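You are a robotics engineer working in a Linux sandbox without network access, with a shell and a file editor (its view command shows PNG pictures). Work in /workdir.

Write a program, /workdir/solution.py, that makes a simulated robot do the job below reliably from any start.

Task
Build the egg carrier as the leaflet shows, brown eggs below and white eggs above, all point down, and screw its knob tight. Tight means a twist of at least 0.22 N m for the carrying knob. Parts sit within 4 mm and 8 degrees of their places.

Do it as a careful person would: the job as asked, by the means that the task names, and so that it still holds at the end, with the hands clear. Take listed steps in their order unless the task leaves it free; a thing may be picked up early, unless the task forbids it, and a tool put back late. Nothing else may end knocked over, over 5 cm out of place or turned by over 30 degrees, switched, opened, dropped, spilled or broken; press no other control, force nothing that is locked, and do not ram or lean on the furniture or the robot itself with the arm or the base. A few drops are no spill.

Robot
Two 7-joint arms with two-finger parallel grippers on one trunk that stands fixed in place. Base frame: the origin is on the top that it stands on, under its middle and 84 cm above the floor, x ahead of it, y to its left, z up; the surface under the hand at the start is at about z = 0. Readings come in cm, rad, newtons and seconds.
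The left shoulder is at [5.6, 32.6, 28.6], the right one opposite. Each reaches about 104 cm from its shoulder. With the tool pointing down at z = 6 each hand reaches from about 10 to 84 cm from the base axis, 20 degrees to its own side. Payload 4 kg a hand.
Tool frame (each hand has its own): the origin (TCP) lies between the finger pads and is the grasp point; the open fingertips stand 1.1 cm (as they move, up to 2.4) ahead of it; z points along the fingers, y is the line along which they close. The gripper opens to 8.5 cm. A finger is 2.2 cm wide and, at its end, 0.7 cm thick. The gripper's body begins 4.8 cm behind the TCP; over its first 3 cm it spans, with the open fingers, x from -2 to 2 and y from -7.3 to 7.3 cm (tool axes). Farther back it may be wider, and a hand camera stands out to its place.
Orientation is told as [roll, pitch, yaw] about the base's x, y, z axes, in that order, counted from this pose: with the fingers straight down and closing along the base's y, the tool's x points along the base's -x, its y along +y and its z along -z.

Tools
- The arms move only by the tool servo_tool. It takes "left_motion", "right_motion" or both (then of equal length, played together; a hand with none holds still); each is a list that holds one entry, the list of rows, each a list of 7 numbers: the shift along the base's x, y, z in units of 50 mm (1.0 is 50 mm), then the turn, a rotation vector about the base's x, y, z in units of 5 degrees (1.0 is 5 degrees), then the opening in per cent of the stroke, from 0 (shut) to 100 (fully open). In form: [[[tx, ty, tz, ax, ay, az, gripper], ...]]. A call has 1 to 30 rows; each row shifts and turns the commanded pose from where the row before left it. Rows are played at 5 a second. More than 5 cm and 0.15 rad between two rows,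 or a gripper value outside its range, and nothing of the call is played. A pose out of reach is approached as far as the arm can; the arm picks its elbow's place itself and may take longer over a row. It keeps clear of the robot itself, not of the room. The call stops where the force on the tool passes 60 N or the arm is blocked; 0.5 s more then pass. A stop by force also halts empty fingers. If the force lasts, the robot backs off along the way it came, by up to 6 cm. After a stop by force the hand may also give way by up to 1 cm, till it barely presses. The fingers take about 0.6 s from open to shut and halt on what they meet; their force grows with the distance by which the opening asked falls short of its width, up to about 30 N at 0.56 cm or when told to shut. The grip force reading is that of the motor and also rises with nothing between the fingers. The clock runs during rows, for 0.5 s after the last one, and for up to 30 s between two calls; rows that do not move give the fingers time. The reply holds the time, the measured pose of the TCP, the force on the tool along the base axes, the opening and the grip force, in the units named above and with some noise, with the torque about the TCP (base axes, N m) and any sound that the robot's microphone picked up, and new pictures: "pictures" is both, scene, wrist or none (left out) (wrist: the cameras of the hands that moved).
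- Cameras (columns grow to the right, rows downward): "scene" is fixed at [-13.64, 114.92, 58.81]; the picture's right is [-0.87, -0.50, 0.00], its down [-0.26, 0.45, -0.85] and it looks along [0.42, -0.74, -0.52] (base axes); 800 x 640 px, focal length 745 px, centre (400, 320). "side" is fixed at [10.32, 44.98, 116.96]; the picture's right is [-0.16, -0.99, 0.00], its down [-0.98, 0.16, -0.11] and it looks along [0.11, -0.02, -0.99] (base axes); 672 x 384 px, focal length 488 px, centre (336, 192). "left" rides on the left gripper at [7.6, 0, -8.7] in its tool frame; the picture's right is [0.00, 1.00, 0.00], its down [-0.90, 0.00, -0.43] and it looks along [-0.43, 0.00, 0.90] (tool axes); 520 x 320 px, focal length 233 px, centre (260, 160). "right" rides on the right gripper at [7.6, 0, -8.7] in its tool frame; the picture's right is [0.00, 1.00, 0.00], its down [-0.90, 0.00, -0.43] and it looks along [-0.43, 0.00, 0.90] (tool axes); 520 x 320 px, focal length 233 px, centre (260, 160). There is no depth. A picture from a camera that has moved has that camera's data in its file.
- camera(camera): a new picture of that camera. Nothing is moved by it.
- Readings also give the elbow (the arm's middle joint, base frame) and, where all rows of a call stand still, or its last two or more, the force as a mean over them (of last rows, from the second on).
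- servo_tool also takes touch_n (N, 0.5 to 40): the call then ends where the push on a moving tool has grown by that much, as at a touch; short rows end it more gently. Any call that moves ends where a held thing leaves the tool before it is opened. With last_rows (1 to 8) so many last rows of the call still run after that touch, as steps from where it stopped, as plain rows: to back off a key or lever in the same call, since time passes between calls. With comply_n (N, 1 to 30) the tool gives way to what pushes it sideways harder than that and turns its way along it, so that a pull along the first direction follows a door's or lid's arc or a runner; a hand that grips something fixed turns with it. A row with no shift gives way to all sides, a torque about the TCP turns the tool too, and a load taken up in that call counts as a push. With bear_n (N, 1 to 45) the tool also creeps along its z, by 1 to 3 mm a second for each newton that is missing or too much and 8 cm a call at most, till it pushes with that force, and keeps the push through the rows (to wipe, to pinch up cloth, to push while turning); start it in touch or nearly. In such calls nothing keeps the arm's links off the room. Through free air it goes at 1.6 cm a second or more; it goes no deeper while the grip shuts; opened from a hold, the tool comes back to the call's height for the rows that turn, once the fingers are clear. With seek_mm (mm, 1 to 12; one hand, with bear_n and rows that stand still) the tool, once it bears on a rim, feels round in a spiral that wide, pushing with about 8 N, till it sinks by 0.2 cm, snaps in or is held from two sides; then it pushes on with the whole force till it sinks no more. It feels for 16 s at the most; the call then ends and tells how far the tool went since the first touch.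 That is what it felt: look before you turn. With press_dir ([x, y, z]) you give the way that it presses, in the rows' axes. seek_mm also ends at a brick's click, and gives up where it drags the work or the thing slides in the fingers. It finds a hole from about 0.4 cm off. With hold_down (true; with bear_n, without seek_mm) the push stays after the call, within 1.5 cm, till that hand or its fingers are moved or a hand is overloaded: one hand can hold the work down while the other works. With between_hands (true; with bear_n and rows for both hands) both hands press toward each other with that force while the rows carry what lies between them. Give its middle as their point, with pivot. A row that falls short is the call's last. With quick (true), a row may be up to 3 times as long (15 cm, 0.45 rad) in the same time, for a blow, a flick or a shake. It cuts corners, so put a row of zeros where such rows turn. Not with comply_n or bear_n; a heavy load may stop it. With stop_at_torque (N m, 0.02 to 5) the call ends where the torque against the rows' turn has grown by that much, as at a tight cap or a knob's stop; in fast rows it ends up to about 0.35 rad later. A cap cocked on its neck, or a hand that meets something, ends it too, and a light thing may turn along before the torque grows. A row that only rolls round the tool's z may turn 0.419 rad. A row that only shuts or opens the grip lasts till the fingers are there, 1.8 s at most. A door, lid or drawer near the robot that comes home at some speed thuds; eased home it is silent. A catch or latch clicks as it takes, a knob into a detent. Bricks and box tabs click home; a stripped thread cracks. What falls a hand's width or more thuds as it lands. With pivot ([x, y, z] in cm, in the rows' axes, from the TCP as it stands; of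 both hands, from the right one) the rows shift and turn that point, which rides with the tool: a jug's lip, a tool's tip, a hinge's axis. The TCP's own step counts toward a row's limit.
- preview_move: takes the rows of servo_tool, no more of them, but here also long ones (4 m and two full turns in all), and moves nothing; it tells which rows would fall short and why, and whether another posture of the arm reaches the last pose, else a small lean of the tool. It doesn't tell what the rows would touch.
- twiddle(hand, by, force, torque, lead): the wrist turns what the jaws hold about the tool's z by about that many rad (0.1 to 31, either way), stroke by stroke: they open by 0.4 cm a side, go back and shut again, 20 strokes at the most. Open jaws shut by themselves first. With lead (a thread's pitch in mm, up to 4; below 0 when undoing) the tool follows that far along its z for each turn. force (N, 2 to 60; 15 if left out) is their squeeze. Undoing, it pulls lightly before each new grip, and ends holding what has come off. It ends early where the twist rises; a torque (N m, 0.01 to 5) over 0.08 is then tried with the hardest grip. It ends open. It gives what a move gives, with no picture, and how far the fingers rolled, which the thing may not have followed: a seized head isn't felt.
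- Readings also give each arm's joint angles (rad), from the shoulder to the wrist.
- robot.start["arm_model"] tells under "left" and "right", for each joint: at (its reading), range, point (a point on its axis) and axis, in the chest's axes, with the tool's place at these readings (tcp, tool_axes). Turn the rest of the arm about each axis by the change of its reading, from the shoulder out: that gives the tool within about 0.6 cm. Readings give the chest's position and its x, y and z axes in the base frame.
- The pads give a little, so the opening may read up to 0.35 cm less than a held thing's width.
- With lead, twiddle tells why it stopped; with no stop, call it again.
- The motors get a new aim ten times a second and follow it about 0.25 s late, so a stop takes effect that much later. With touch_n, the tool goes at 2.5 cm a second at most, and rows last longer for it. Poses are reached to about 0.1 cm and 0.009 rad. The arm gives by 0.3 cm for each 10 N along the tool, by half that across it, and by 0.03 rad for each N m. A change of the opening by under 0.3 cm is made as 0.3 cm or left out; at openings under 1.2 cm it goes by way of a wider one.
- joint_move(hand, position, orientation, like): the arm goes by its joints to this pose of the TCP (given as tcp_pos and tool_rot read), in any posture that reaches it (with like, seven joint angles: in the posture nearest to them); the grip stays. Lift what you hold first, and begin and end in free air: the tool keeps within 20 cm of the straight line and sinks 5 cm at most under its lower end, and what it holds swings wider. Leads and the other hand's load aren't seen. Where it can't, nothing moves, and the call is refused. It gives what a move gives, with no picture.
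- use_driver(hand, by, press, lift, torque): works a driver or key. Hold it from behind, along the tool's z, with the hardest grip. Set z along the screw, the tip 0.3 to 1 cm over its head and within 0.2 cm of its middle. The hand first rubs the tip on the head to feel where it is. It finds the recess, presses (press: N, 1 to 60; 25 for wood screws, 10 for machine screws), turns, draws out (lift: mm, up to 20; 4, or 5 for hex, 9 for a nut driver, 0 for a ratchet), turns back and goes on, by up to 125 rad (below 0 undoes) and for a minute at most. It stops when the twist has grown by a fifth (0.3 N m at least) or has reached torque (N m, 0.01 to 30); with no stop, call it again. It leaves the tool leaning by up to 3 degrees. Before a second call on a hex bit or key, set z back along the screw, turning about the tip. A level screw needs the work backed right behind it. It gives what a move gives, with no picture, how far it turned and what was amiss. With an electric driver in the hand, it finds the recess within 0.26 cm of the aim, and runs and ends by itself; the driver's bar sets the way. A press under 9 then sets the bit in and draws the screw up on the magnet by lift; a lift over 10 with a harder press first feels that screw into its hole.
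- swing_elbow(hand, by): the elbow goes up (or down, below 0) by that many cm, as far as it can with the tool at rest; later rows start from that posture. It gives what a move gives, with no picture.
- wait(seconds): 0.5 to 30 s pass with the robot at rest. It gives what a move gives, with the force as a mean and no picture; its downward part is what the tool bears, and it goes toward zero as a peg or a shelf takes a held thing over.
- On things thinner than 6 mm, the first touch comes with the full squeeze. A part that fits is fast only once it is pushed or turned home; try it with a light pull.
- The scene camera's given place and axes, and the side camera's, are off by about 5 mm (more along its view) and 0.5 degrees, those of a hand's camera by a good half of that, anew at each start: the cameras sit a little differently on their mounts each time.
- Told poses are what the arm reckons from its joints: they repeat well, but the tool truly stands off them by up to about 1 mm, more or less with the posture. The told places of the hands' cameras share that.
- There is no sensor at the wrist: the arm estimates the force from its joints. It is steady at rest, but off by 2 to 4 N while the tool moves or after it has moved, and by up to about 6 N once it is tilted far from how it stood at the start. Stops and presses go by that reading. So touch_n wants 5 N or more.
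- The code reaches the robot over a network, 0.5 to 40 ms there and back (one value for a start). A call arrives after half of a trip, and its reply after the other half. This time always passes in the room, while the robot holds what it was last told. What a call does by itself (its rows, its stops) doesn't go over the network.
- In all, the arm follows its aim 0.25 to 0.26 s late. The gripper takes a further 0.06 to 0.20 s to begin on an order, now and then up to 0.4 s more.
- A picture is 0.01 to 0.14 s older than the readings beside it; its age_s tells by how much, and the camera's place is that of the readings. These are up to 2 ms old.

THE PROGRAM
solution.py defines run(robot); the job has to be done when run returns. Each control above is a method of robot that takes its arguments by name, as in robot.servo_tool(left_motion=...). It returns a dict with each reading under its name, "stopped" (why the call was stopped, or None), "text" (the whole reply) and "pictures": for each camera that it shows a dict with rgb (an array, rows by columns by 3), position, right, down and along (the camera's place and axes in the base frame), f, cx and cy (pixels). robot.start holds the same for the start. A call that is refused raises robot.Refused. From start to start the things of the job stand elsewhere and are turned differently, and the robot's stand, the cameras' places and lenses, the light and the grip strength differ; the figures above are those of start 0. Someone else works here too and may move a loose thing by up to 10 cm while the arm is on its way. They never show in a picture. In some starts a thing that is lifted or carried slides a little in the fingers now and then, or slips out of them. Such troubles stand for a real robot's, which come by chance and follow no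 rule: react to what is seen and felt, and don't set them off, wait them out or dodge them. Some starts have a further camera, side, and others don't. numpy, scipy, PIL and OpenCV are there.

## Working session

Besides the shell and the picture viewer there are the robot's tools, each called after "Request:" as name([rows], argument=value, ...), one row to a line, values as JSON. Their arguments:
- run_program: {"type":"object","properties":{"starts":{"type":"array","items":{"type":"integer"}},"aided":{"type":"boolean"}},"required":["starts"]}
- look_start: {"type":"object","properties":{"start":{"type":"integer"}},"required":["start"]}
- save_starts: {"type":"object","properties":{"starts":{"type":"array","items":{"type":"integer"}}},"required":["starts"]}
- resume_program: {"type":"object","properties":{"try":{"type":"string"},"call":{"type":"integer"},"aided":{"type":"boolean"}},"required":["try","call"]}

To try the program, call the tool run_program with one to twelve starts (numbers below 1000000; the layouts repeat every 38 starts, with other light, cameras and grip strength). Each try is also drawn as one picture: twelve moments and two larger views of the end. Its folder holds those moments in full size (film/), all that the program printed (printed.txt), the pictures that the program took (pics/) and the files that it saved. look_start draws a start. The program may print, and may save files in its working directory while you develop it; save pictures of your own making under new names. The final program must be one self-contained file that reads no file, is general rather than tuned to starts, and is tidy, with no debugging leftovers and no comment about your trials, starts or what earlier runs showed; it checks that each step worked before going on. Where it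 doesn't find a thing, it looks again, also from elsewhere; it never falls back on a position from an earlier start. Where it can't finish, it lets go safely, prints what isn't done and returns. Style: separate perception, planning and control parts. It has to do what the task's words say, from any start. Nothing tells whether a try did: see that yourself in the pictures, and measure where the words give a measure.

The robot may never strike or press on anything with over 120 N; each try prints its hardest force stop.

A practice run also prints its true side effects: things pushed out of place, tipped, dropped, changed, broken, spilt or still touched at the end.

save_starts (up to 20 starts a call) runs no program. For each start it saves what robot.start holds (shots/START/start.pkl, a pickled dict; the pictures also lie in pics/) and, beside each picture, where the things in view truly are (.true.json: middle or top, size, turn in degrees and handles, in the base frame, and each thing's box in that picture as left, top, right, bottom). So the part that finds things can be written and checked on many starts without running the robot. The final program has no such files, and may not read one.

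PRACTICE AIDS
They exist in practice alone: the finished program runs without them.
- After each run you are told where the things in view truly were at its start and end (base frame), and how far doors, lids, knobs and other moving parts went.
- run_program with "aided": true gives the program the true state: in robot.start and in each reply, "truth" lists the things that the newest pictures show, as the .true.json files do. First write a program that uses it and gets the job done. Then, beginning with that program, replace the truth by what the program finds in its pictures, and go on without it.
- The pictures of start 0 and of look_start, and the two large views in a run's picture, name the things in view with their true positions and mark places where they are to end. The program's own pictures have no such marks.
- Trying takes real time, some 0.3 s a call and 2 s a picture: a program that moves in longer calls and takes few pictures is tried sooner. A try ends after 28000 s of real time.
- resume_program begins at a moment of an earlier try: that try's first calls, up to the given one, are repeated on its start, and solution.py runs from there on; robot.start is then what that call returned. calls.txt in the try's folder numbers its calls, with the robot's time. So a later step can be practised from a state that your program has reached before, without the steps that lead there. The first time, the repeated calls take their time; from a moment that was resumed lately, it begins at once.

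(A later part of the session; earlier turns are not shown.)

Request:
run_program(starts=[268,266,291,302,269,270,274,278,280,285,292,295], aided=true)

```text
start 268: the program ran to its end; ended at 964 s after 539 calls; force stops 2, the hardest at 67 N; side effects: none; picture: runs/026_start268/film.png
truly, at the start (base frame, cm): short spacer middle [41.4, -11.1, 2.4], turned -47.0 degrees; egg plate middle [27.5, -3.6, 2.5], turned -145.0 degrees; brown egg middle [24.0, 46.8, 4.6], turned -90.0 degrees; brown egg middle [24.0, 40.8, 4.6], turned -90.0 degrees; brown egg middle [24.0, 34.8, 4.6], turned -90.0 degrees; brown egg middle [30.0, 46.8, 4.6], turned -90.0 degrees; brown egg middle [30.0, 40.8, 4.6], turned -90.0 degrees; brown egg middle [30.0, 34.8, 4.6], turned -90.0 degrees; long spacer middle [38.0, -21.8, 3.5], turned -103.0 degrees; egg plate middle [28.3, -37.5, 2.4], turned 98.0 degrees; white egg middle [36.0, 46.8, 4.6], turned -90.0 degrees; white egg middle [36.0, 40.8, 4.6], turned -90.0 degrees; white egg middle [36.0, 34.8, 4.6], turned -90.0 degrees; white egg middle [42.0, 46.8, 4.6], turned -90.0 degrees; white egg middle [59.3, 43.0, 2.3], turned 127.0 degrees; white egg middle [42.0, 34.8, 4.6], turned -90.0 degrees
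truly, at the end (base frame, cm): short spacer middle [27.6, -6.3, 3.8], turned -40.0 degrees; egg plate middle [15.7, -7.2, 2.5], turned 162.0 degrees; brown egg middle [24.0, 46.8, 4.6], turned -90.0 degrees; brown egg middle [24.0, 40.8, 4.6], turned -90.0 degrees; brown egg middle [24.0, 34.8, 4.6], turned -90.0 degrees; brown egg middle [30.0, 46.8, 4.6], turned -90.0 degrees; brown egg middle [30.0, 40.8, 4.6], turned -90.0 degrees; brown egg middle [30.0, 34.8, 4.6], turned -90.0 degrees; long spacer middle [38.0, -21.8, 3.5], turned -103.0 degrees; egg plate middle [28.3, -37.5, 2.4], turned 98.0 degrees; white egg middle [36.0, 46.8, 4.6], turned -90.0 degrees; white egg middle [36.0, 40.8, 4.6], turned -90.0 degrees; white egg middle [36.0, 34.8, 4.6], turned -90.0 degrees; white egg middle [42.0, 46.8, 4.6], turned -90.0 degrees; white egg middle [59.3, 43.0, 2.3], turned 127.0 degrees; white egg middle [42.0, 34.8, 4.6], turned -90.0 degrees
Traceback (most recent call last):
  File "solution.py", line 2548, in run
    job.build()
    ~~~~~~~~~^^
  File "solution.py", line 2398, in build
    self.place(self.world.next_on_post(kind))
    ~~~~~~~~~~^^^^^^^^^^^^^^^^^^^^^^^^^^^^^^^
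  File "solution.py", line 2470, in place
    if self._move_toward(goal) and self._confirm(goal):
       ~~~~~~~~~~~~~~~~~^^^^^^
  File "solution.py", line 2493, in _move_toward
    raise Stuck(f"a {goal.kind} wasn't found")
<run_path>.Stuck: a short spacer wasn't found
Not finished: a short spacer wasn't found.  Still to be put in: short spacer, plate, brown egg, brown egg, brown egg, brown egg, brown egg, brown egg, long spacer, plate, white egg, white egg, white egg, white egg, white egg, white egg, long spacer, lid, knob.

start 266: the program ran to its end; ended at 1523 s after 773 calls; force stops 0; side effects: none; picture: runs/026_start266/film.png
truly, at the start (base frame, cm): short spacer middle [15.6, 43.9, 1.0], turned -92.0 degrees; egg plate middle [38.5, 16.5, 2.5], turned -90.0 degrees; brown egg middle [24.0, 76.8, 4.6], turned -90.0 degrees; brown egg middle [9.3, 72.6, 2.3], turned 95.0 degrees; brown egg middle [24.0, 64.8, 4.6], turned -90.0 degrees; brown egg middle [30.0, 76.8, 4.6], turned -90.0 degrees; brown egg middle [30.0, 70.8, 4.6], turned -90.0 degrees; brown egg middle [30.0, 64.8, 4.6], turned -90.0 degrees; long spacer middle [36.3, 58.5, 3.5], turned -176.0 degrees; egg plate middle [26.5, -6.7, 2.5], turned 63.0 degrees; white egg middle [36.0, 76.8, 4.6], turned -90.0 degrees; white egg middle [46.4, 51.1, 4.2], turned -175.0 degrees; white egg middle [36.0, 64.8, 4.6], turned -90.0 degrees; white egg middle [42.0, 76.8, 4.6], turned -90.0 degrees; white egg middle [42.0, 70.8, 4.6], turned -90.0 degrees; white egg middle [37.8, 50.8, 4.2], turned -20.0 degrees
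truly, at the end (base frame, cm): short spacer middle [27.1, 51.5, 3.6], turned -145.0 degrees; egg plate middle [27.0, 51.5, 5.7], turned 148.0 degrees; brown egg middle [22.5, 54.3, 6.0], turned 47.0 degrees; brown egg middle [31.5, 48.7, 6.0], turned -110.0 degrees; brown egg middle [22.4, 49.0, 6.0], turned -118.0 degrees; brown egg middle [26.9, 46.2, 6.1], turned 72.0 degrees; brown egg middle [27.2, 56.8, 6.0], turned -85.0 degrees; brown egg middle [31.7, 54.0, 6.1], turned -134.0 degrees; long spacer middle [27.0, 51.5, 8.9], turned 156.0 degrees; egg plate middle [27.0, 51.5, 12.1], turned 89.0 degrees; white egg middle [27.0, 46.2, 12.4], turned -12.0 degrees; white egg middle [31.6, 48.8, 12.4], turned -132.0 degrees; white egg middle [31.7, 54.1, 12.4], turned 176.0 degrees; white egg middle [22.5, 54.2, 12.5], turned 150.0 degrees; white egg middle [27.1, 56.8, 12.5], turned -157.0 degrees; white egg middle [22.4, 48.9, 12.4], turned 63.0 degrees

start 291: the program ran to its end; ended at 1148 s after 675 calls; force stops 0; side effects: none; picture: runs/026_start291/film.png
truly, at the start (base frame, cm): short spacer middle [38.4, 35.8, 2.4], turned -17.0 degrees; egg plate middle [38.5, 16.5, 2.5], turned -90.0 degrees; brown egg middle [24.0, 76.8, 4.6], turned -90.0 degrees; brown egg middle [24.0, 70.8, 4.6], turned -90.0 degrees; brown egg middle [24.0, 64.8, 4.6], turned -90.0 degrees; brown egg middle [30.0, 76.8, 4.6], turned -90.0 degrees; brown egg middle [30.0, 70.8, 4.6], turned -90.0 degrees; brown egg middle [21.5, 31.3, 4.2], turned 7.0 degrees; long spacer middle [15.8, 41.6, 1.0], turned 90.0 degrees; egg plate middle [20.7, -5.6, 2.5], turned 133.0 degrees; white egg middle [36.0, 76.8, 4.6], turned -90.0 degrees; white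 egg middle [36.0, 70.8, 4.6], turned -90.0 degrees; white egg middle [36.0, 64.8, 4.6], turned -90.0 degrees; white egg middle [42.0, 76.8, 4.6], turned -90.0 degrees; white egg middle [42.0, 70.8, 4.6], turned -90.0 degrees; white egg middle [42.0, 64.8, 4.6], turned -90.0 degrees
truly, at the end (base frame, cm): short spacer middle [26.9, 51.5, 3.6], turned -142.0 degrees; egg plate middle [27.0, 51.4, 5.7], turned 150.0 degrees; brown egg middle [22.4, 54.1, 6.1], turned 37.0 degrees; brown egg middle [26.9, 46.1, 6.0], turned 102.0 degrees; brown egg middle [31.6, 54.1, 6.1], turned -130.0 degrees; brown egg middle [31.5, 48.8, 6.0], turned 30.0 degrees; brown egg middle [27.0, 56.7, 6.1], turned -86.0 degrees; brown egg middle [22.4, 48.8, 6.0], turned 86.0 degrees; long spacer middle [15.8, 41.6, 1.0], turned 90.0 degrees; egg plate middle [27.0, 51.4, 12.1], turned -150.0 degrees; white egg middle [22.4, 54.1, 12.5], turned -142.0 degrees; white egg middle [27.0, 56.8, 12.4], turned 168.0 degrees; white egg middle [22.4, 48.8, 12.5], turned 171.0 degrees; white egg middle [31.5, 48.8, 12.5], turned -28.0 degrees; white egg middle [26.9, 46.1, 12.5], turned 24.0 degrees; white egg middle [31.6, 54.1, 12.4], turned -164.0 degrees
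Traceback (most recent call last):
  File "solution.py", line 2548, in run
    job.build()
    ~~~~~~~~~^^
  File "solution.py", line 2398, in build
    self.place(self.world.next_on_post(kind))
    ~~~~~~~~~~^^^^^^^^^^^^^^^^^^^^^^^^^^^^^^^
  File "solution.py", line 2470, in place
    if self._move_toward(goal) and self._confirm(goal):
       ~~~~~~~~~~~~~~~~~^^^^^^
  File "solution.py", line 2498, in _move_toward
    raise Stuck(f"no {goal.kind} can be reached")
<run_path>.Stuck: no long spacer can be reached
Not finished: no long spacer can be reached.  Still to be put in: long spacer, lid, knob.

start 302: the program ran to its end; ended at 1281 s after 644 calls; force stops 0; side effects: none; picture: runs/026_start302/film.png
truly, at the start (base frame, cm): short spacer middle [47.8, 18.9, 2.4], turned 127.0 degrees; egg plate middle [39.4, 0.5, 2.5], turned 93.0 degrees; brown egg middle [24.0, 66.8, 4.6], turned -90.0 degrees; brown egg middle [24.0, 60.8, 4.6], turned -90.0 degrees; brown egg middle [24.0, 54.8, 4.6], turned -90.0 degrees; brown egg middle [30.0, 66.8, 4.6], turned -90.0 degrees; brown egg middle [30.0, 60.8, 4.6], turned -90.0 degrees; brown egg middle [30.0, 54.8, 4.6], turned -90.0 degrees; long spacer middle [21.6, 23.5, 3.5], turned 71.0 degrees; egg plate middle [18.6, -10.8, 2.5], turned -146.0 degrees; white egg middle [36.0, 66.8, 4.6], turned -90.0 degrees; white egg middle [52.8, 54.2, 2.1], turned 119.0 degrees; white egg middle [37.3, 39.7, 4.2], turned -156.0 degrees; white egg middle [42.0, 66.8, 4.6], turned -90.0 degrees; white egg middle [44.9, 43.8, 4.2], turned -140.0 degrees; white egg middle [37.2, 47.6, 4.2], turned 178.0 degrees
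truly, at the end (base frame, cm): egg plate middle [27.0, 41.5, 5.7], turned -30.0 degrees; brown egg middle [22.4, 44.1, 6.1], turned 15.0 degrees; brown egg middle [27.0, 46.8, 6.0], turned -102.0 degrees; brown egg middle [22.4, 38.8, 6.0], turned 109.0 degrees; brown egg middle [31.6, 38.8, 6.0], turned 26.0 degrees; brown egg middle [27.0, 36.2, 6.1], turned 88.0 degrees; brown egg middle [31.6, 44.2, 6.0], turned -138.0 degrees; long spacer middle [27.0, 41.5, 8.9], turned 124.0 degrees; egg plate middle [27.0, 41.5, 12.1], turned -90.0 degrees; white egg middle [27.0, 36.2, 12.4], turned -11.0 degrees; white egg middle [31.6, 38.8, 12.5], turned -117.0 degrees; white egg middle [22.5, 38.9, 12.4], turned 177.0 degrees; white egg middle [22.5, 44.2, 12.4], turned 143.0 degrees; white egg middle [27.1, 46.8, 12.5], turned -164.0 degrees; white egg middle [31.7, 44.1, 12.4], turned -180.0 degrees; long spacer middle [27.0, 41.6, 15.3], turned 9.0 degrees

start 269: the program ran to its end; ended at 1329 s after 665 calls; force stops 0; side effects: none; picture: runs/026_start269/film.png
truly, at the start (base frame, cm): short spacer middle [39.1, 57.5, 2.4], turned 162.0 degrees; egg plate middle [36.7, 43.8, 2.5], turned 9.0 degrees; brown egg middle [24.0, 96.8, 4.6], turned -90.0 degrees; brown egg middle [24.0, 90.8, 4.6], turned -90.0 degrees; brown egg middle [43.3, 74.6, 4.2], turned 68.0 degrees; brown egg middle [30.0, 96.8, 4.6], turned -90.0 degrees; brown egg middle [30.0, 90.8, 4.6], turned -90.0 degrees; brown egg middle [20.0, 58.8, 4.2], turned -164.0 degrees; long spacer middle [29.0, 61.3, 3.5], turned -60.0 degrees; egg plate middle [18.8, 17.3, 2.5], turned -92.0 degrees; white egg middle [36.0, 96.8, 4.6], turned -90.0 degrees; white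 egg middle [36.0, 90.8, 4.6], turned -90.0 degrees; white egg middle [36.0, 84.8, 4.6], turned -90.0 degrees; white egg middle [47.2, 67.5, 4.2], turned -8.0 degrees; white egg middle [42.0, 90.8, 4.6], turned -90.0 degrees; white egg middle [53.8, 95.8, 2.2], turned 63.0 degrees
truly, at the end (base frame, cm): short spacer middle [27.0, 71.5, 3.6], turned -170.0 degrees; egg plate middle [27.0, 71.5, 5.7], turned 30.0 degrees; brown egg middle [22.4, 68.8, 6.1], turned -124.0 degrees; brown egg middle [22.4, 74.1, 6.0], turned 161.0 degrees; brown egg middle [27.0, 76.8, 6.1], turned 49.0 degrees; brown egg middle [31.6, 74.1, 6.1], turned 163.0 degrees; brown egg middle [31.6, 68.8, 6.0], turned 139.0 degrees; brown egg middle [27.0, 66.1, 6.0], turned 79.0 degrees; long spacer middle [27.0, 71.5, 8.9], turned -61.0 degrees; egg plate middle [27.0, 71.5, 12.1], turned -150.0 degrees; white egg middle [27.1, 76.8, 12.4], turned -147.0 degrees; white egg middle [22.5, 74.2, 12.5], turned -141.0 degrees; white egg middle [31.7, 74.1, 12.4], turned -116.0 degrees; white egg middle [22.4, 68.9, 12.4], turned 86.0 degrees; white egg middle [31.6, 68.8, 12.4], turned -42.0 degrees; white egg middle [27.0, 66.2, 12.5], turned 157.0 degrees

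start 270: the program ran to its end; ended at 1143 s after 582 calls; force stops 0; side effects: none; picture: runs/026_start270/film.png
truly, at the start (base frame, cm): short spacer middle [39.5, 42.8, 2.4], turned 42.0 degrees; egg plate middle [23.2, 22.7, 2.5], turned -27.0 degrees; brown egg middle [24.0, 76.8, 4.6], turned -90.0 degrees; brown egg middle [24.0, 70.8, 4.6], turned -90.0 degrees; brown egg middle [20.3, 39.8, 4.2], turned -138.0 degrees; brown egg middle [30.0, 76.8, 4.6], turned -90.0 degrees; brown egg middle [30.0, 70.8, 4.6], turned -90.0 degrees; brown egg middle [30.0, 64.8, 4.6], turned -90.0 degrees; long spacer middle [43.7, 25.2, 3.5], turned 80.0 degrees; egg plate middle [21.5, 1.0, 2.5], turned 71.0 degrees; white egg middle [36.0, 76.8, 4.6], turned -90.0 degrees; white egg middle [36.0, 70.8, 4.6], turned -90.0 degrees; white egg middle [36.0, 64.8, 4.6], turned -90.0 degrees; white egg middle [42.0, 76.8, 4.6], turned -90.0 degrees; white egg middle [42.0, 70.8, 4.6], turned -90.0 degrees; white egg middle [42.0, 64.8, 4.6], turned -90.0 degrees
truly, at the end (base frame, cm): short spacer middle [27.1, 51.5, 3.6], turned 67.0 degrees; egg plate middle [27.0, 51.4, 5.7], turned 29.0 degrees; brown egg middle [22.5, 54.2, 6.1], turned 13.0 degrees; brown egg middle [26.9, 46.1, 6.0], turned 100.0 degrees; brown egg middle [22.4, 48.9, 6.0], turned -116.0 degrees; brown egg middle [31.6, 48.7, 6.0], turned 25.0 degrees; brown egg middle [27.1, 56.7, 6.0], turned -80.0 degrees; brown egg middle [31.7, 54.0, 6.0], turned 153.0 degrees; long spacer middle [27.1, 51.5, 15.3], turned 0.0 degrees; egg plate middle [27.1, 51.5, 12.1], turned -91.0 degrees; white egg middle [22.5, 54.2, 12.4], turned 115.0 degrees; white egg middle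 [27.1, 56.8, 12.4], turned -103.0 degrees; white egg middle [22.4, 48.9, 12.4], turned 153.0 degrees; white egg middle [31.7, 48.8, 12.4], turned 22.0 degrees; white egg middle [27.0, 46.2, 12.4], turned -12.0 degrees; white egg middle [31.7, 54.1, 12.4], turned 153.0 degrees

start 274: the program ran to its end; ended at 1149 s after 586 calls; force stops 0; side effects: none; picture: runs/026_start274/film.png
truly, at the start (base frame, cm): short spacer middle [25.3, 40.2, 2.4], turned 168.0 degrees; egg plate middle [29.2, 21.3, 2.5], turned 179.0 degrees; brown egg middle [24.0, 76.8, 4.6], turned -90.0 degrees; brown egg middle [24.0, 70.8, 4.6], turned -90.0 degrees; brown egg middle [24.0, 64.8, 4.6], turned -90.0 degrees; brown egg middle [30.0, 76.8, 4.6], turned -90.0 degrees; brown egg middle [30.0, 70.8, 4.6], turned -90.0 degrees; brown egg middle [19.8, 39.8, 4.2], turned 113.0 degrees; long spacer middle [32.8, 33.1, 3.5], turned 126.0 degrees; egg plate middle [32.2, -7.6, 2.4], turned 65.0 degrees; white egg middle [36.0, 76.8, 4.6], turned -90.0 degrees; white egg middle [36.0, 70.8, 4.6], turned -90.0 degrees; white egg middle [36.0, 64.8, 4.6], turned -90.0 degrees; white egg middle [42.0, 76.8, 4.6], turned -90.0 degrees; white egg middle [42.0, 70.8, 4.6], turned -90.0 degrees; white egg middle [36.4, 40.1, 4.2], turned 155.0 degrees
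truly, at the end (base frame, cm): short spacer middle [27.1, 51.5, 3.6], turned -107.0 degrees; egg plate middle [27.1, 51.5, 5.7], turned -90.0 degrees; brown egg middle [22.5, 54.2, 6.0], turned 26.0 degrees; brown egg middle [27.0, 46.2, 6.1], turned 108.0 degrees; brown egg middle [31.7, 54.1, 6.0], turned -139.0 degrees; brown egg middle [31.6, 48.8, 6.0], turned 26.0 degrees; brown egg middle [27.1, 56.8, 6.0], turned -80.0 degrees; brown egg middle [22.5, 48.9, 6.0], turned -161.0 degrees; long spacer middle [27.0, 51.5, 8.9], turned 151.0 degrees; egg plate middle [27.1, 51.5, 12.1], turned 89.0 degrees; white egg middle [27.1, 56.8, 12.4], turned -101.0 degrees; white egg middle [22.5, 48.9, 12.4], turned 110.0 degrees; white egg middle [31.6, 48.8, 12.4], turned -177.0 degrees; white egg middle [27.0, 46.2, 12.5], turned -1.0 degrees; white egg middle [31.7, 54.1, 12.4], turned -162.0 degrees; white egg middle [22.5, 54.2, 12.4], turned 116.0 degrees

start 278: the program ran to its end; ended at 1393 s after 716 calls; force stops 0; side effects: none; picture: runs/026_start278/film.png
truly, at the start (base frame, cm): short spacer middle [37.2, 21.6, 2.4], turned 50.0 degrees; egg plate middle [24.5, 14.8, 2.5], turned -6.0 degrees; brown egg middle [24.0, 66.8, 4.6], turned -90.0 degrees; brown egg middle [24.0, 60.8, 4.6], turned -90.0 degrees; brown egg middle [29.9, 29.5, 4.2], turned 22.0 degrees; brown egg middle [30.0, 66.8, 4.6], turned -90.0 degrees; brown egg middle [30.0, 60.8, 4.6], turned -90.0 degrees; brown egg middle [30.0, 54.8, 4.6], turned -90.0 degrees; long spacer middle [45.8, 10.1, 3.5], turned 71.0 degrees; egg plate middle [18.5, -9.7, 2.5], turned -62.0 degrees; white egg middle [36.0, 66.8, 4.6], turned -90.0 degrees; white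 egg middle [36.0, 60.8, 4.6], turned -90.0 degrees; white egg middle [36.0, 54.8, 4.6], turned -90.0 degrees; white egg middle [53.0, 51.7, 2.1], turned -84.0 degrees; white egg middle [42.0, 60.8, 4.6], turned -90.0 degrees; white egg middle [42.0, 54.8, 4.6], turned -90.0 degrees
truly, at the end (base frame, cm): short spacer middle [27.0, 41.4, 3.6], turned 152.0 degrees; egg plate middle [27.0, 41.5, 5.7], turned -151.0 degrees; brown egg middle [22.5, 44.3, 6.0], turned 25.0 degrees; brown egg middle [26.9, 36.2, 6.1], turned 87.0 degrees; brown egg middle [22.4, 39.0, 6.0], turned 40.0 degrees; brown egg middle [31.6, 38.8, 6.0], turned 25.0 degrees; brown egg middle [27.2, 46.8, 6.0], turned -125.0 degrees; brown egg middle [31.7, 44.1, 6.1], turned -133.0 degrees; long spacer middle [27.0, 41.5, 8.9], turned 66.0 degrees; egg plate middle [27.0, 41.5, 12.1], turned -31.0 degrees; white egg middle [22.5, 44.3, 12.4], turned 116.0 degrees; white egg middle [27.1, 46.8, 12.4], turned 167.0 degrees; white egg middle [22.4, 39.0, 12.4], turned 154.0 degrees; white egg middle [31.6, 38.8, 12.5], turned -10.0 degrees; white egg middle [26.9, 36.2, 12.5], turned 38.0 degrees; white egg middle [31.7, 44.1, 12.4], turned -163.0 degrees

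start 280: the program ran to its end; ended at 1181 s after 600 calls; force stops 0; side effects: none; picture: runs/026_start280/film.png
truly, at the start (base frame, cm): short spacer middle [47.1, 1.5, 2.4], turned 65.0 degrees; egg plate middle [17.3, 10.1, 2.4], turned 36.0 degrees; brown egg middle [24.0, 56.8, 4.6], turned -90.0 degrees; brown egg middle [24.0, 50.8, 4.6], turned -90.0 degrees; brown egg middle [24.0, 44.8, 4.6], turned -90.0 degrees; brown egg middle [30.0, 56.8, 4.6], turned -90.0 degrees; brown egg middle [30.0, 50.8, 4.6], turned -90.0 degrees; brown egg middle [30.0, 44.8, 4.6], turned -90.0 degrees; long spacer middle [43.1, 0.5, 3.5], turned 159.0 degrees; egg plate middle [19.4, -19.8, 2.5], turned 97.0 degrees; white egg middle [36.0, 56.8, 4.6], turned -90.0 degrees; white egg middle [36.0, 50.8, 4.6], turned -90.0 degrees; white egg middle [36.0, 44.8, 4.6], turned -90.0 degrees; white egg middle [42.0, 56.8, 4.6], turned -90.0 degrees; white egg middle [42.0, 50.8, 4.6], turned -90.0 degrees; white egg middle [42.0, 44.8, 4.6], turned -90.0 degrees
truly, at the end (base frame, cm): short spacer middle [27.0, 31.5, 3.6], turned 147.0 degrees; egg plate middle [27.0, 31.4, 5.7], turned -29.0 degrees; brown egg middle [22.5, 28.8, 6.0], turned 87.0 degrees; brown egg middle [27.0, 36.7, 6.0], turned -78.0 degrees; brown egg middle [22.4, 34.0, 6.0], turned -131.0 degrees; brown egg middle [31.6, 34.1, 6.1], turned -126.0 degrees; brown egg middle [27.1, 26.2, 6.0], turned 79.0 degrees; brown egg middle [31.6, 28.8, 6.0], turned 94.0 degrees; long spacer middle [27.0, 31.5, 8.9], turned -51.0 degrees; egg plate middle [27.0, 31.5, 12.1], turned -31.0 degrees; white egg middle [27.1, 36.8, 12.4], turned 125.0 degrees; white egg middle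 [22.4, 28.9, 12.5], turned 94.0 degrees; white egg middle [22.5, 34.2, 12.4], turned -129.0 degrees; white egg middle [26.9, 26.2, 12.5], turned -2.0 degrees; white egg middle [31.6, 34.1, 12.4], turned -141.0 degrees; white egg middle [31.6, 28.8, 12.4], turned 47.0 degrees

start 285: the program ran to its end; ended at 1417 s after 718 calls; force stops 0; side effects: none; picture: runs/026_start285/film.png
truly, at the start (base frame, cm): short spacer middle [18.4, 15.0, 2.4], turned -2.0 degrees; egg plate middle [38.5, -3.5, 2.5], turned -90.0 degrees; brown egg middle [24.0, 56.8, 4.6], turned -90.0 degrees; brown egg middle [24.0, 50.8, 4.6], turned -90.0 degrees; brown egg middle [24.0, 44.8, 4.6], turned -90.0 degrees; brown egg middle [6.6, 53.8, 2.3], turned 53.0 degrees; brown egg middle [24.0, 20.0, 4.2], turned 165.0 degrees; brown egg middle [30.0, 44.8, 4.6], turned -90.0 degrees; long spacer middle [25.6, -7.3, 3.5], turned -1.0 degrees; egg plate middle [28.1, -26.5, 2.5], turned 179.0 degrees; white egg middle [36.0, 56.8, 4.6], turned -90.0 degrees; white egg middle [36.0, 50.8, 4.6], turned -90.0 degrees; white egg middle [36.0, 44.8, 4.6], turned -90.0 degrees; white egg middle [42.0, 56.8, 4.6], turned -90.0 degrees; white egg middle [42.0, 50.8, 4.6], turned -90.0 degrees; white egg middle [42.0, 44.8, 4.6], turned -90.0 degrees
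truly, at the end (base frame, cm): short spacer middle [27.0, 31.5, 3.6], turned -48.0 degrees; egg plate middle [27.0, 31.5, 5.7], turned 31.0 degrees; brown egg middle [27.1, 26.2, 6.0], turned 57.0 degrees; brown egg middle [27.0, 36.8, 6.0], turned -122.0 degrees; brown egg middle [22.4, 34.1, 6.0], turned -131.0 degrees; brown egg middle [31.6, 34.2, 6.1], turned -15.0 degrees; brown egg middle [22.5, 28.8, 6.0], turned -26.0 degrees; brown egg middle [31.7, 28.9, 6.0], turned 72.0 degrees; long spacer middle [27.0, 31.5, 15.3], turned -137.0 degrees; egg plate middle [27.1, 31.5, 12.1], turned 30.0 degrees; white egg middle [27.1, 36.8, 12.5], turned 132.0 degrees; white egg middle [22.5, 28.8, 12.5], turned 95.0 degrees; white egg middle [22.5, 34.1, 12.5], turned -127.0 degrees; white egg middle [27.0, 26.2, 12.5], turned 0.0 degrees; white egg middle [31.6, 34.1, 12.5], turned -177.0 degrees; white egg middle [31.6, 28.8, 12.4], turned 49.0 degrees

start 292: the program ran to its end; ended at 1380 s after 797 calls; force stops 0; side effects: carrier egg15 broken; picture: runs/026_start292/film.png
truly, at the start (base frame, cm): short spacer middle [40.1, 44.2, 2.4], turned -15.0 degrees; egg plate middle [38.5, 26.5, 2.5], turned -90.0 degrees; brown egg middle [24.0, 86.8, 4.6], turned -90.0 degrees; brown egg middle [24.0, 80.8, 4.6], turned -90.0 degrees; brown egg middle [24.0, 74.8, 4.6], turned -90.0 degrees; brown egg middle [30.0, 86.8, 4.6], turned -90.0 degrees; brown egg middle [26.2, 49.4, 4.2], turned 29.0 degrees; brown egg middle [30.0, 74.8, 4.6], turned -90.0 degrees; long spacer middle [31.0, 40.9, 3.5], turned -110.0 degrees; egg plate middle [17.7, 11.9, 2.5], turned -178.0 degrees; white egg middle [36.0, 86.8, 4.6], turned -90.0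 degrees; white egg middle [36.0, 80.8, 4.6], turned -90.0 degrees; white egg middle [35.9, 49.5, 4.2], turned 159.0 degrees; white egg middle [42.0, 86.8, 4.6], turned -90.0 degrees; white egg middle [42.0, 80.8, 4.6], turned -90.0 degrees; white egg middle [42.0, 74.8, 4.6], turned -90.0 degrees
truly, at the end (base frame, cm): short spacer middle [27.0, 61.5, 3.6], turned -146.0 degrees; egg plate middle [27.0, 61.5, 5.7], turned -31.0 degrees; brown egg middle [22.4, 58.9, 6.0], turned 90.0 degrees; brown egg middle [31.6, 58.7, 6.1], turned -135.0 degrees; brown egg middle [22.5, 64.2, 6.0], turned 163.0 degrees; brown egg middle [31.7, 64.0, 6.1], turned 159.0 degrees; brown egg middle [27.1, 66.8, 6.1], turned 23.0 degrees; brown egg middle [26.9, 56.2, 6.1], turned 95.0 degrees; long spacer middle [27.0, 61.5, 8.9], turned -88.0 degrees; egg plate middle [27.0, 61.4, 12.1], turned -30.0 degrees; white egg middle [31.6, 58.8, 12.5], turned -90.0 degrees; white egg middle [27.0, 56.1, 12.5], turned 70.0 degrees; white egg middle [27.0, 66.7, 12.5], turned 128.0 degrees; white egg middle [22.4, 58.8, 12.4], turned -166.0 degrees; white egg middle [22.4, 64.1, 12.4], turned -140.0 degrees; white egg middle [2145.7, 913.0, -6082.1], turned -69.0 degrees
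Traceback (most recent call last):
  File "solution.py", line 2548, in run
    job.build()
    ~~~~~~~~~^^
  File "solution.py", line 2394, in build
    self.fill_plate(kind)
    ~~~~~~~~~~~~~~~^^^^^^
  File "solution.py", line 2425, in fill_plate
    self.place(goal)
    ~~~~~~~~~~^^^^^^
  File "solution.py", line 2470, in place
    if self._move_toward(goal) and self._confirm(goal):
       ~~~~~~~~~~~~~~~~~^^^^^^
  File "solution.py", line 2498, in _move_toward
    raise Stuck(f"no {goal.kind} can be reached")
<run_path>.Stuck: no white egg can be reached
Not finished: no white egg can be reached.  Still to be put in: white egg, long spacer, lid, knob.

start 295: the program ran to its end; ended at 2217 s after 1257 calls; force stops 0; side effects: carrier egg11 broken; picture: runs/026_start295/film.png
truly, at the start (base frame, cm): short spacer middle [46.5, 16.0, 2.4], turned -120.0 degrees; egg plate middle [20.7, 2.3, 2.5], turned 109.0 degrees; brown egg middle [12.6, 28.8, 2.1], turned 76.0 degrees; brown egg middle [24.0, 50.8, 4.6], turned -90.0 degrees; brown egg middle [24.0, 44.8, 4.6], turned -90.0 degrees; brown egg middle [30.0, 56.8, 4.6], turned -90.0 degrees; brown egg middle [30.0, 50.8, 4.6], turned -90.0 degrees; brown egg middle [29.3, 17.8, 4.2], turned 79.0 degrees; long spacer middle [38.4, -2.2, 3.5], turned 52.0 degrees; egg plate middle [24.9, -22.3, 2.5], turned -27.0 degrees; white egg middle [36.0, 56.8, 4.6], turned -90.0 degrees; white egg middle [57.1, 54.3, 2.3], turned 170.0 degrees; white egg middle [36.0, 44.8, 4.6], turned -90.0 degrees; white egg middle [42.0, 56.8, 4.6], turned -90.0 degrees; white egg middle [42.0, 50.8, 4.6], turned -90.0 degrees; white egg middle [42.0, 44.8, 4.6], turned -90.0 degrees
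truly, at the end (base frame, cm): short spacer middle [26.9, 31.5, 3.6], turned 110.0 degrees; egg plate middle [27.0, 31.5, 5.7], turned 91.0 degrees; brown egg middle [27.0, 36.8, 6.1], turned -131.0 degrees; brown egg middle [22.5, 28.8, 6.1], turned 102.0 degrees; brown egg middle [27.1, 26.2, 6.1], turned 122.0 degrees; brown egg middle [31.6, 34.2, 6.0], turned -138.0 degrees; brown egg middle [31.7, 28.9, 6.0], turned 96.0 degrees; brown egg middle [22.4, 34.1, 6.0], turned -131.0 degrees; long spacer middle [38.4, -2.2, 3.5], turned 51.0 degrees; egg plate middle [27.0, 31.5, 12.1], turned 150.0 degrees; white egg middle [22.4, 28.9, 12.4], turned 64.0 degrees; white egg middle [1746.3, 887.5, -6083.5], turned -30.0 degrees; white egg middle [27.0, 36.9, 12.4], turned -23.0 degrees; white egg middle [31.6, 34.2, 12.4], turned -162.0 degrees; white egg middle [31.6, 28.9, 12.5], turned -11.0 degrees; white egg middle [22.4, 34.2, 12.5], turned 79.0 degrees
Traceback (most recent call last):
  File "solution.py", line 2548, in run
    job.build()
    ~~~~~~~~~^^
  File "solution.py", line 2394, in build
    self.fill_plate(kind)
    ~~~~~~~~~~~~~~~^^^^^^
  File "solution.py", line 2425, in fill_plate
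    self.place(goal)
    ~~~~~~~~~~^^^^^^
  File "solution.py", line 2470, in place
    if self._move_toward(goal) and self._confirm(goal):
       ~~~~~~~~~~~~~~~~~^^^^^^
  File "solution.py", line 2493, in _move_toward
    raise Stuck(f"a {goal.kind} wasn't found")
<run_path>.Stuck: a white egg wasn't found
Not finished: a white egg wasn't found.  Still to be put in: white egg, long spacer, lid, knob.
```

```bash
cd /workdir; sed -n 24,90p runs/026_start268/log.txt | cut -c1-230
```

```text
[66 p10 t116 c40]     long spacer [47.   12.68  3.49] lean 0.1 0.57
[66 p10 t116 c40] == PLACE short spacer [26.95 21.5   3.58]
[66 p10 t116 c43]   options [3.94]
[66 p10 t116 c43]   take short spacer [ 41.29 -11.09   2.4 ] lean 0.0 (err [-0.11  0.01  0.  ] true 0) 4 to goal
[71 p11 t153 c43]   locate short spacer [ 41.2 -11.1   2.4] lean 0.0 (err [-0.2  0.  -0. ] true 0) moved [-0.1  -0.01 -0.01] presence 0.85
[74 p12 t158 c44]   locate short spacer [ 40.79 -11.32   2.39] lean 0.0 moved [-0.47 -0.23 -0.01] presence 0.18
[74 p12 t158 c44]   MISSED 3.28
[74 p12 t158 c44]   LOST [ 41.26 -11.09   2.4 ]
[96 p15 t195 c45]   slid tray [32.92 40.95  2.4 ] by [-0.04  0.11 -0.  ] presence 0.71
[96 p15 t195 c46] found 13.0 ['short spacer [43.49 -5.74  2.38] lean 0.0 (err [-0.11  0.06 -0.02] true 0)'] missing []
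[96 p15 t195 c46] == PLACE short spacer [26.95 21.5   3.58]
[96 p15 t195 c49]   options [3.9]
[96 p15 t195 c49]   take short spacer [43.49 -5.74  2.38] lean 0.0 (err [-0.11  0.06 -0.02] true 0) 4 to goal
[100 p16 t204 c49]   locate short spacer [43.46 -5.63  2.4 ] lean 0.0 (err [-0.14  0.17 -0.  ] true 0) moved [-0.02  0.11  0.02] presence 0.8
[103 p17 t208 c49]   locate short spacer [43.53 -5.92  2.39] lean 0.0 (err [-0.07 -0.12 -0.01] true 0) moved [ 0.06 -0.21  0.01] presence 0.57
[104 p17 t209 c49]   gripped 1.92 tool lean 45.04 q [ 0.91  0.89  0.59  2.18 -2.08  1.05 -0.49]
[113 p18 t224 c49]   in hand short spacer [26.83 21.67 23.41] lean 0.2 (err [-0.07  0.07 -0.09] true 0) slid [-0.08  0.07  0.17] [-0. -0. -0.] presence 0.71 misfit 0.33 0.33
[113 p18 t224 c49]   stand 0.73
[113 p18 t224 c49]   hover tool lean 45.03 q [1.47 0.5  0.78 1.83 0.15 1.56 0.69]
[116 p18 t232 c49]     arm [27.22 20.35  7.77] None F [-1.9, -4.3, 37.2] T [0.32 0.3  0.38] w 0.88 | None 
[117 p19 t232 c49]   built short spacer [26.93 21.5   5.57] lean 0.3 (err [ 0.03 -0.    1.97] true 0) off [-0.01 -0.    0.03] presence 0.24 1
[118 p19 t233 c49]     arm [27.22 20.35  7.61] [0.   0.   2.58] F [1.6, 0.2, 1.1] T [0.16 0.09 0.38] w 0.88 | stopped in row 3 touch, as far along as the tool got 
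[119 p19 t234 c49]     arm [27.21 20.36  7.62] [-0.01  0.01  2.59] F [0.8, 0.0, 0.1] T [0.3  0.   0.41] w 0.88 | stopped in row 3 touch, as far along as the tool got 
[119 p19 t234 c49]   seated 1.79 tool off plan [ 0.07 -0.18  1.79]
[123 p20 t239 c49]   in hand short spacer [26.82 21.58 21.72] lean 0.1 (err [-0.08 -0.02  0.02] true 1) slid [1.15 0.1  1.33] [-0. -0. -0.] presence 0.55 misfit 0.49 0.65
[123 p20 t239 c49]   taken as seen
[123 p20 t239 c49]   stand 0.05
[123 p20 t239 c50]   aside short spacer [31.96 10.54  2.4 ] lean 0.1
[127 p21 t245 c50]   in hand short spacer [32.   10.78  9.36] lean 0.3 (err [-0.    0.18 -0.14] true 1) slid [0.02 0.01 0.27] [0. 0. 0.] presence 0.48 misfit 0.49 0.5
[127 p21 t245 c50]   hover tool lean 44.99 q [1.58 0.76 0.57 1.8  0.26 1.16 0.79]
[129 p21 t249 c50]     arm [31.6   9.51  7.66] [0.01 0.05 1.2 ] F [1.3, 1.5, -11.0] T [-0.2   0.45  0.26] w 0.88 | stopped in row 14 touch, as far along as the tool got 
[130 p21 t250 c50]     arm [31.58  9.46  7.66] [-0.01  0.    1.2 ] F [3.7, 1.8, -11.2] T [-0.05  0.5   0.2 ] w 0.88 | stopped in row 4 touch, as far along as the tool got 
[133 p21 t257 c50]     arm [31.42  9.55  7.64] [-0.07  0.06  2.25] F [0.0, 0.9, -10.7] T [0.   0.35 0.09] w 0.88 | stopped in row 20 touch, as far along as the tool got 
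[134 p21 t258 c50]     arm [31.51  9.47  7.66] [ 0.02 -0.02  2.27] F [-0.8, 0.5, -11.0] T [-0.13  0.33  0.17] w 0.88 | stopped in row 3 touch, as far along as the tool got 
[136 p21 t262 c50]   LOST [31.51  9.43 15.52]
[153 p24 t291 c52]   slid tray [32.96 40.89  2.4 ] by [ 0.04 -0.06 -0.  ] presence 0.72
[153 p24 t291 c53] doubt short spacer [32.52 10.82  3.01] lean 3.2 (err [ 0.42  0.32 -0.59] true 0) 0.51
[160 p25 t305 c53]     arm [30.89 10.93 15.36] [-0.01 -0.31  0.3 ] F [-3.3, -4.7, 4.6] T [ 0.21 -0.22 -0.02] w 2.4 | None 
[160 p25 t305 c53]   no way 1 [ 0.83  0.24 -0.03  2.18  0.25  0.66  1.84] [0.92 0.41 0.   2.03 0.33 0.83 0.93]
[161 p25 t307 c53]     arm [31.36 10.48 14.65] [-0.22 -0.19  0.41] F [-7.4, -1.5, 8.7] T [ 0.08 -0.34  0.05] w 2.36 | None 
[161 p25 t307 c53]   no way 1 [0.91 0.31 0.01 2.12 0.29 0.74 1.38] [0.92 0.41 0.   2.03 0.33 0.83 0.93]
[162 p25 t309 c53]     arm [32.12 10.01 13.61] [-0.16 -0.4   0.46] F [-5.6, -5.2, 8.6] T [ 0.26 -0.2   0.1 ] w 2.36 | None 
[162 p25 t309 c53]   no way 1 [ 0.93  0.4  -0.02  2.03  0.34  0.84  0.91] [0.92 0.41 0.   2.03 0.33 0.83 0.93]
[163 p25 t310 c53]     arm [32.12 10.01 13.61] [-0.16 -0.4   0.46] F [-5.6, -5.1, 8.5] T [ 0.24 -0.21  0.1 ] w 2.36 | None 
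[163 p25 t310 c53]   no way 1 [ 0.93  0.4  -0.02  2.03  0.34  0.84  0.91] [0.92 0.41 0.   2.03 0.33 0.83 0.93]
[164 p25 t312 c53]     arm [31.72 10.41 13.  ] [ 0.1  -0.43  0.32] F [1.5, -5.8, 3.5] T [0.34 0.14 0.14] w 2.36 | None 
[164 p25 t312 c53]   no way 1 [ 0.68  0.46 -0.36  2.01  0.51  0.93  0.73] [ 0.4   0.52 -0.71  2.01  0.68  0.99  0.56]
[169 p26 t319 c53]     arm [29.02  6.83 15.  ] [ 0.33 -0.17  0.25] F [5.7, -2.8, 4.6] T [ 0.35 -0.06 -0.23] w 2.4 | None 
[169 p26 t319 c53]   no way 2 [ 0.2   0.4  -0.89  2.13  0.56  0.74 -0.61] [-0.2   0.43 -0.87  2.23  0.23  0.48 -2.37]
[170 p26 t321 c53]     arm [28.53  6.68 14.67] [ 0.34 -0.18  0.31] F [6.1, -2.0, 6.3] T [ 0.42  0.05 -0.16] w 2.4 | None 
[170 p26 t321 c53]   no way 2 [ 0.22  0.37 -0.84  2.17  0.54  0.66 -0.88] [-0.2   0.43 -0.87  2.23  0.23  0.48 -2.37]
[171 p26 t322 c53]     arm [28.87  6.76 14.61] [ 0.38 -0.07  0.42] F [8.7, 1.8, 10.2] T [ 0.08  0.39 -0.24] w 2.4 | None 
[171 p26 t322 c53]   no way 2 [ 0.24  0.35 -0.79  2.18  0.51  0.62 -1.1 ] [-0.2   0.43 -0.87  2.23  0.23  0.48 -2.37]
[175 p27 t328 c54] doubt short spacer [31.95 10.98  2.63] lean 90.1 0.31
[191 p30 t352 c55] doubt short spacer [32.43 10.74  2.4 ] lean 90.0 0.23
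[202 p32 t370 c55]     arm [32.31 10.1  13.  ] [-0.12 -0.17  0.48] F [-3.7, 0.3, 10.8] T [-0.09 -0.05  0.02] w 2.36 | None 
[202 p32 t370 c55]   no way 1 [0.89 0.47 0.03 1.93 0.2  0.94 0.58] [0.86 0.48 0.   1.93 0.21 0.94 0.57]
[203 p32 t371 c55]     arm [32.32 10.08 13.  ] [-0.11 -0.19  0.48] F [-3.5, 0.2, 10.8] T [-0.03 -0.14  0.04] w 2.36 | None 
[203 p32 t371 c55]   no way 1 [0.87 0.47 0.   1.93 0.22 0.95 0.56] [0.86 0.48 0.   1.93 0.21 0.94 0.57]
[204 p32 t371 c55]     arm [32.33 10.08 13.  ] [-0.1  -0.19  0.48] F [-3.5, 0.2, 10.8] T [-0.04 -0.16  0.05] w 2.36 | None 
[204 p32 t371 c55]   no way 1 [0.87 0.47 0.   1.93 0.22 0.94 0.56] [0.86 0.48 0.   1.93 0.21 0.94 0.57]
[208 p33 t377 c56] found 13.0 [] missing ['short spacer']
[221 p36 t398 c59]   slid tray [32.95 40.87  2.4 ] by [-0.01 -0.02 -0.  ] presence 0.75
[221 p36 t398 c62] found 22.0 [] missing ['short spacer']
[270 p44 t486 c71]   slid tray [32.94 40.85  2.4 ] by [-0.   -0.02  0.  ] presence 0.76
[270 p44 t486 c78] doubt short spacer [ 29.42 -42.4    1.46] lean 69.4 0.34
[294 p47 t536 c79] doubt short spacer [ 23.86 -35.1    2.4 ] lean 90.0 0.26
```

View /workdir/runs/026_start268/film.png

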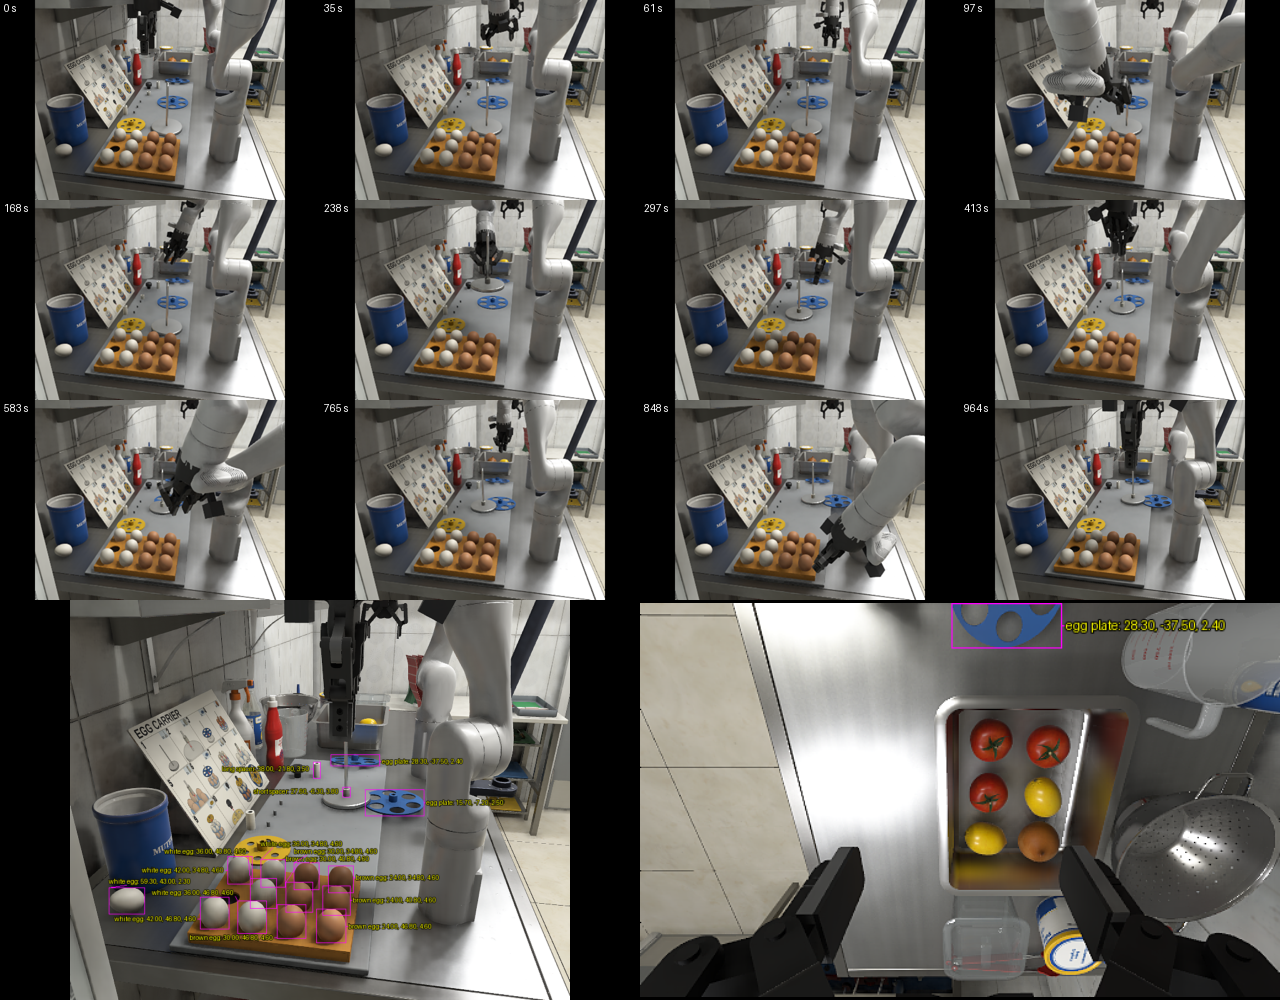

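```bash
cd /workdir && grep -n -A12 "CLEAR WAY" runs/026_start291/log.txt | cut -c1-230 | head -50; tail -4 runs/026_start291/log.txt | cut -c1-200
```

```text
[659 p121 t1107 c128] == PLACE long spacer [26.87 51.43 15.27]
[673 p123 t1130 c129]   examined long spacer [15.72 41.54  0.98] lean 90.0 (err [-0.08 -0.06 -0.02] true 90) was [15.69 41.53  0.98] 90.01 presence 0.74 misfit 0.31
[673 p123 t1130 c144]   options [inf]
[673 p123 t1130 c144]   take long spacer [15.72 41.54  0.98] lean 90.0 (err [-0.08 -0.06 -0.02] true 90) 0 to goal
```

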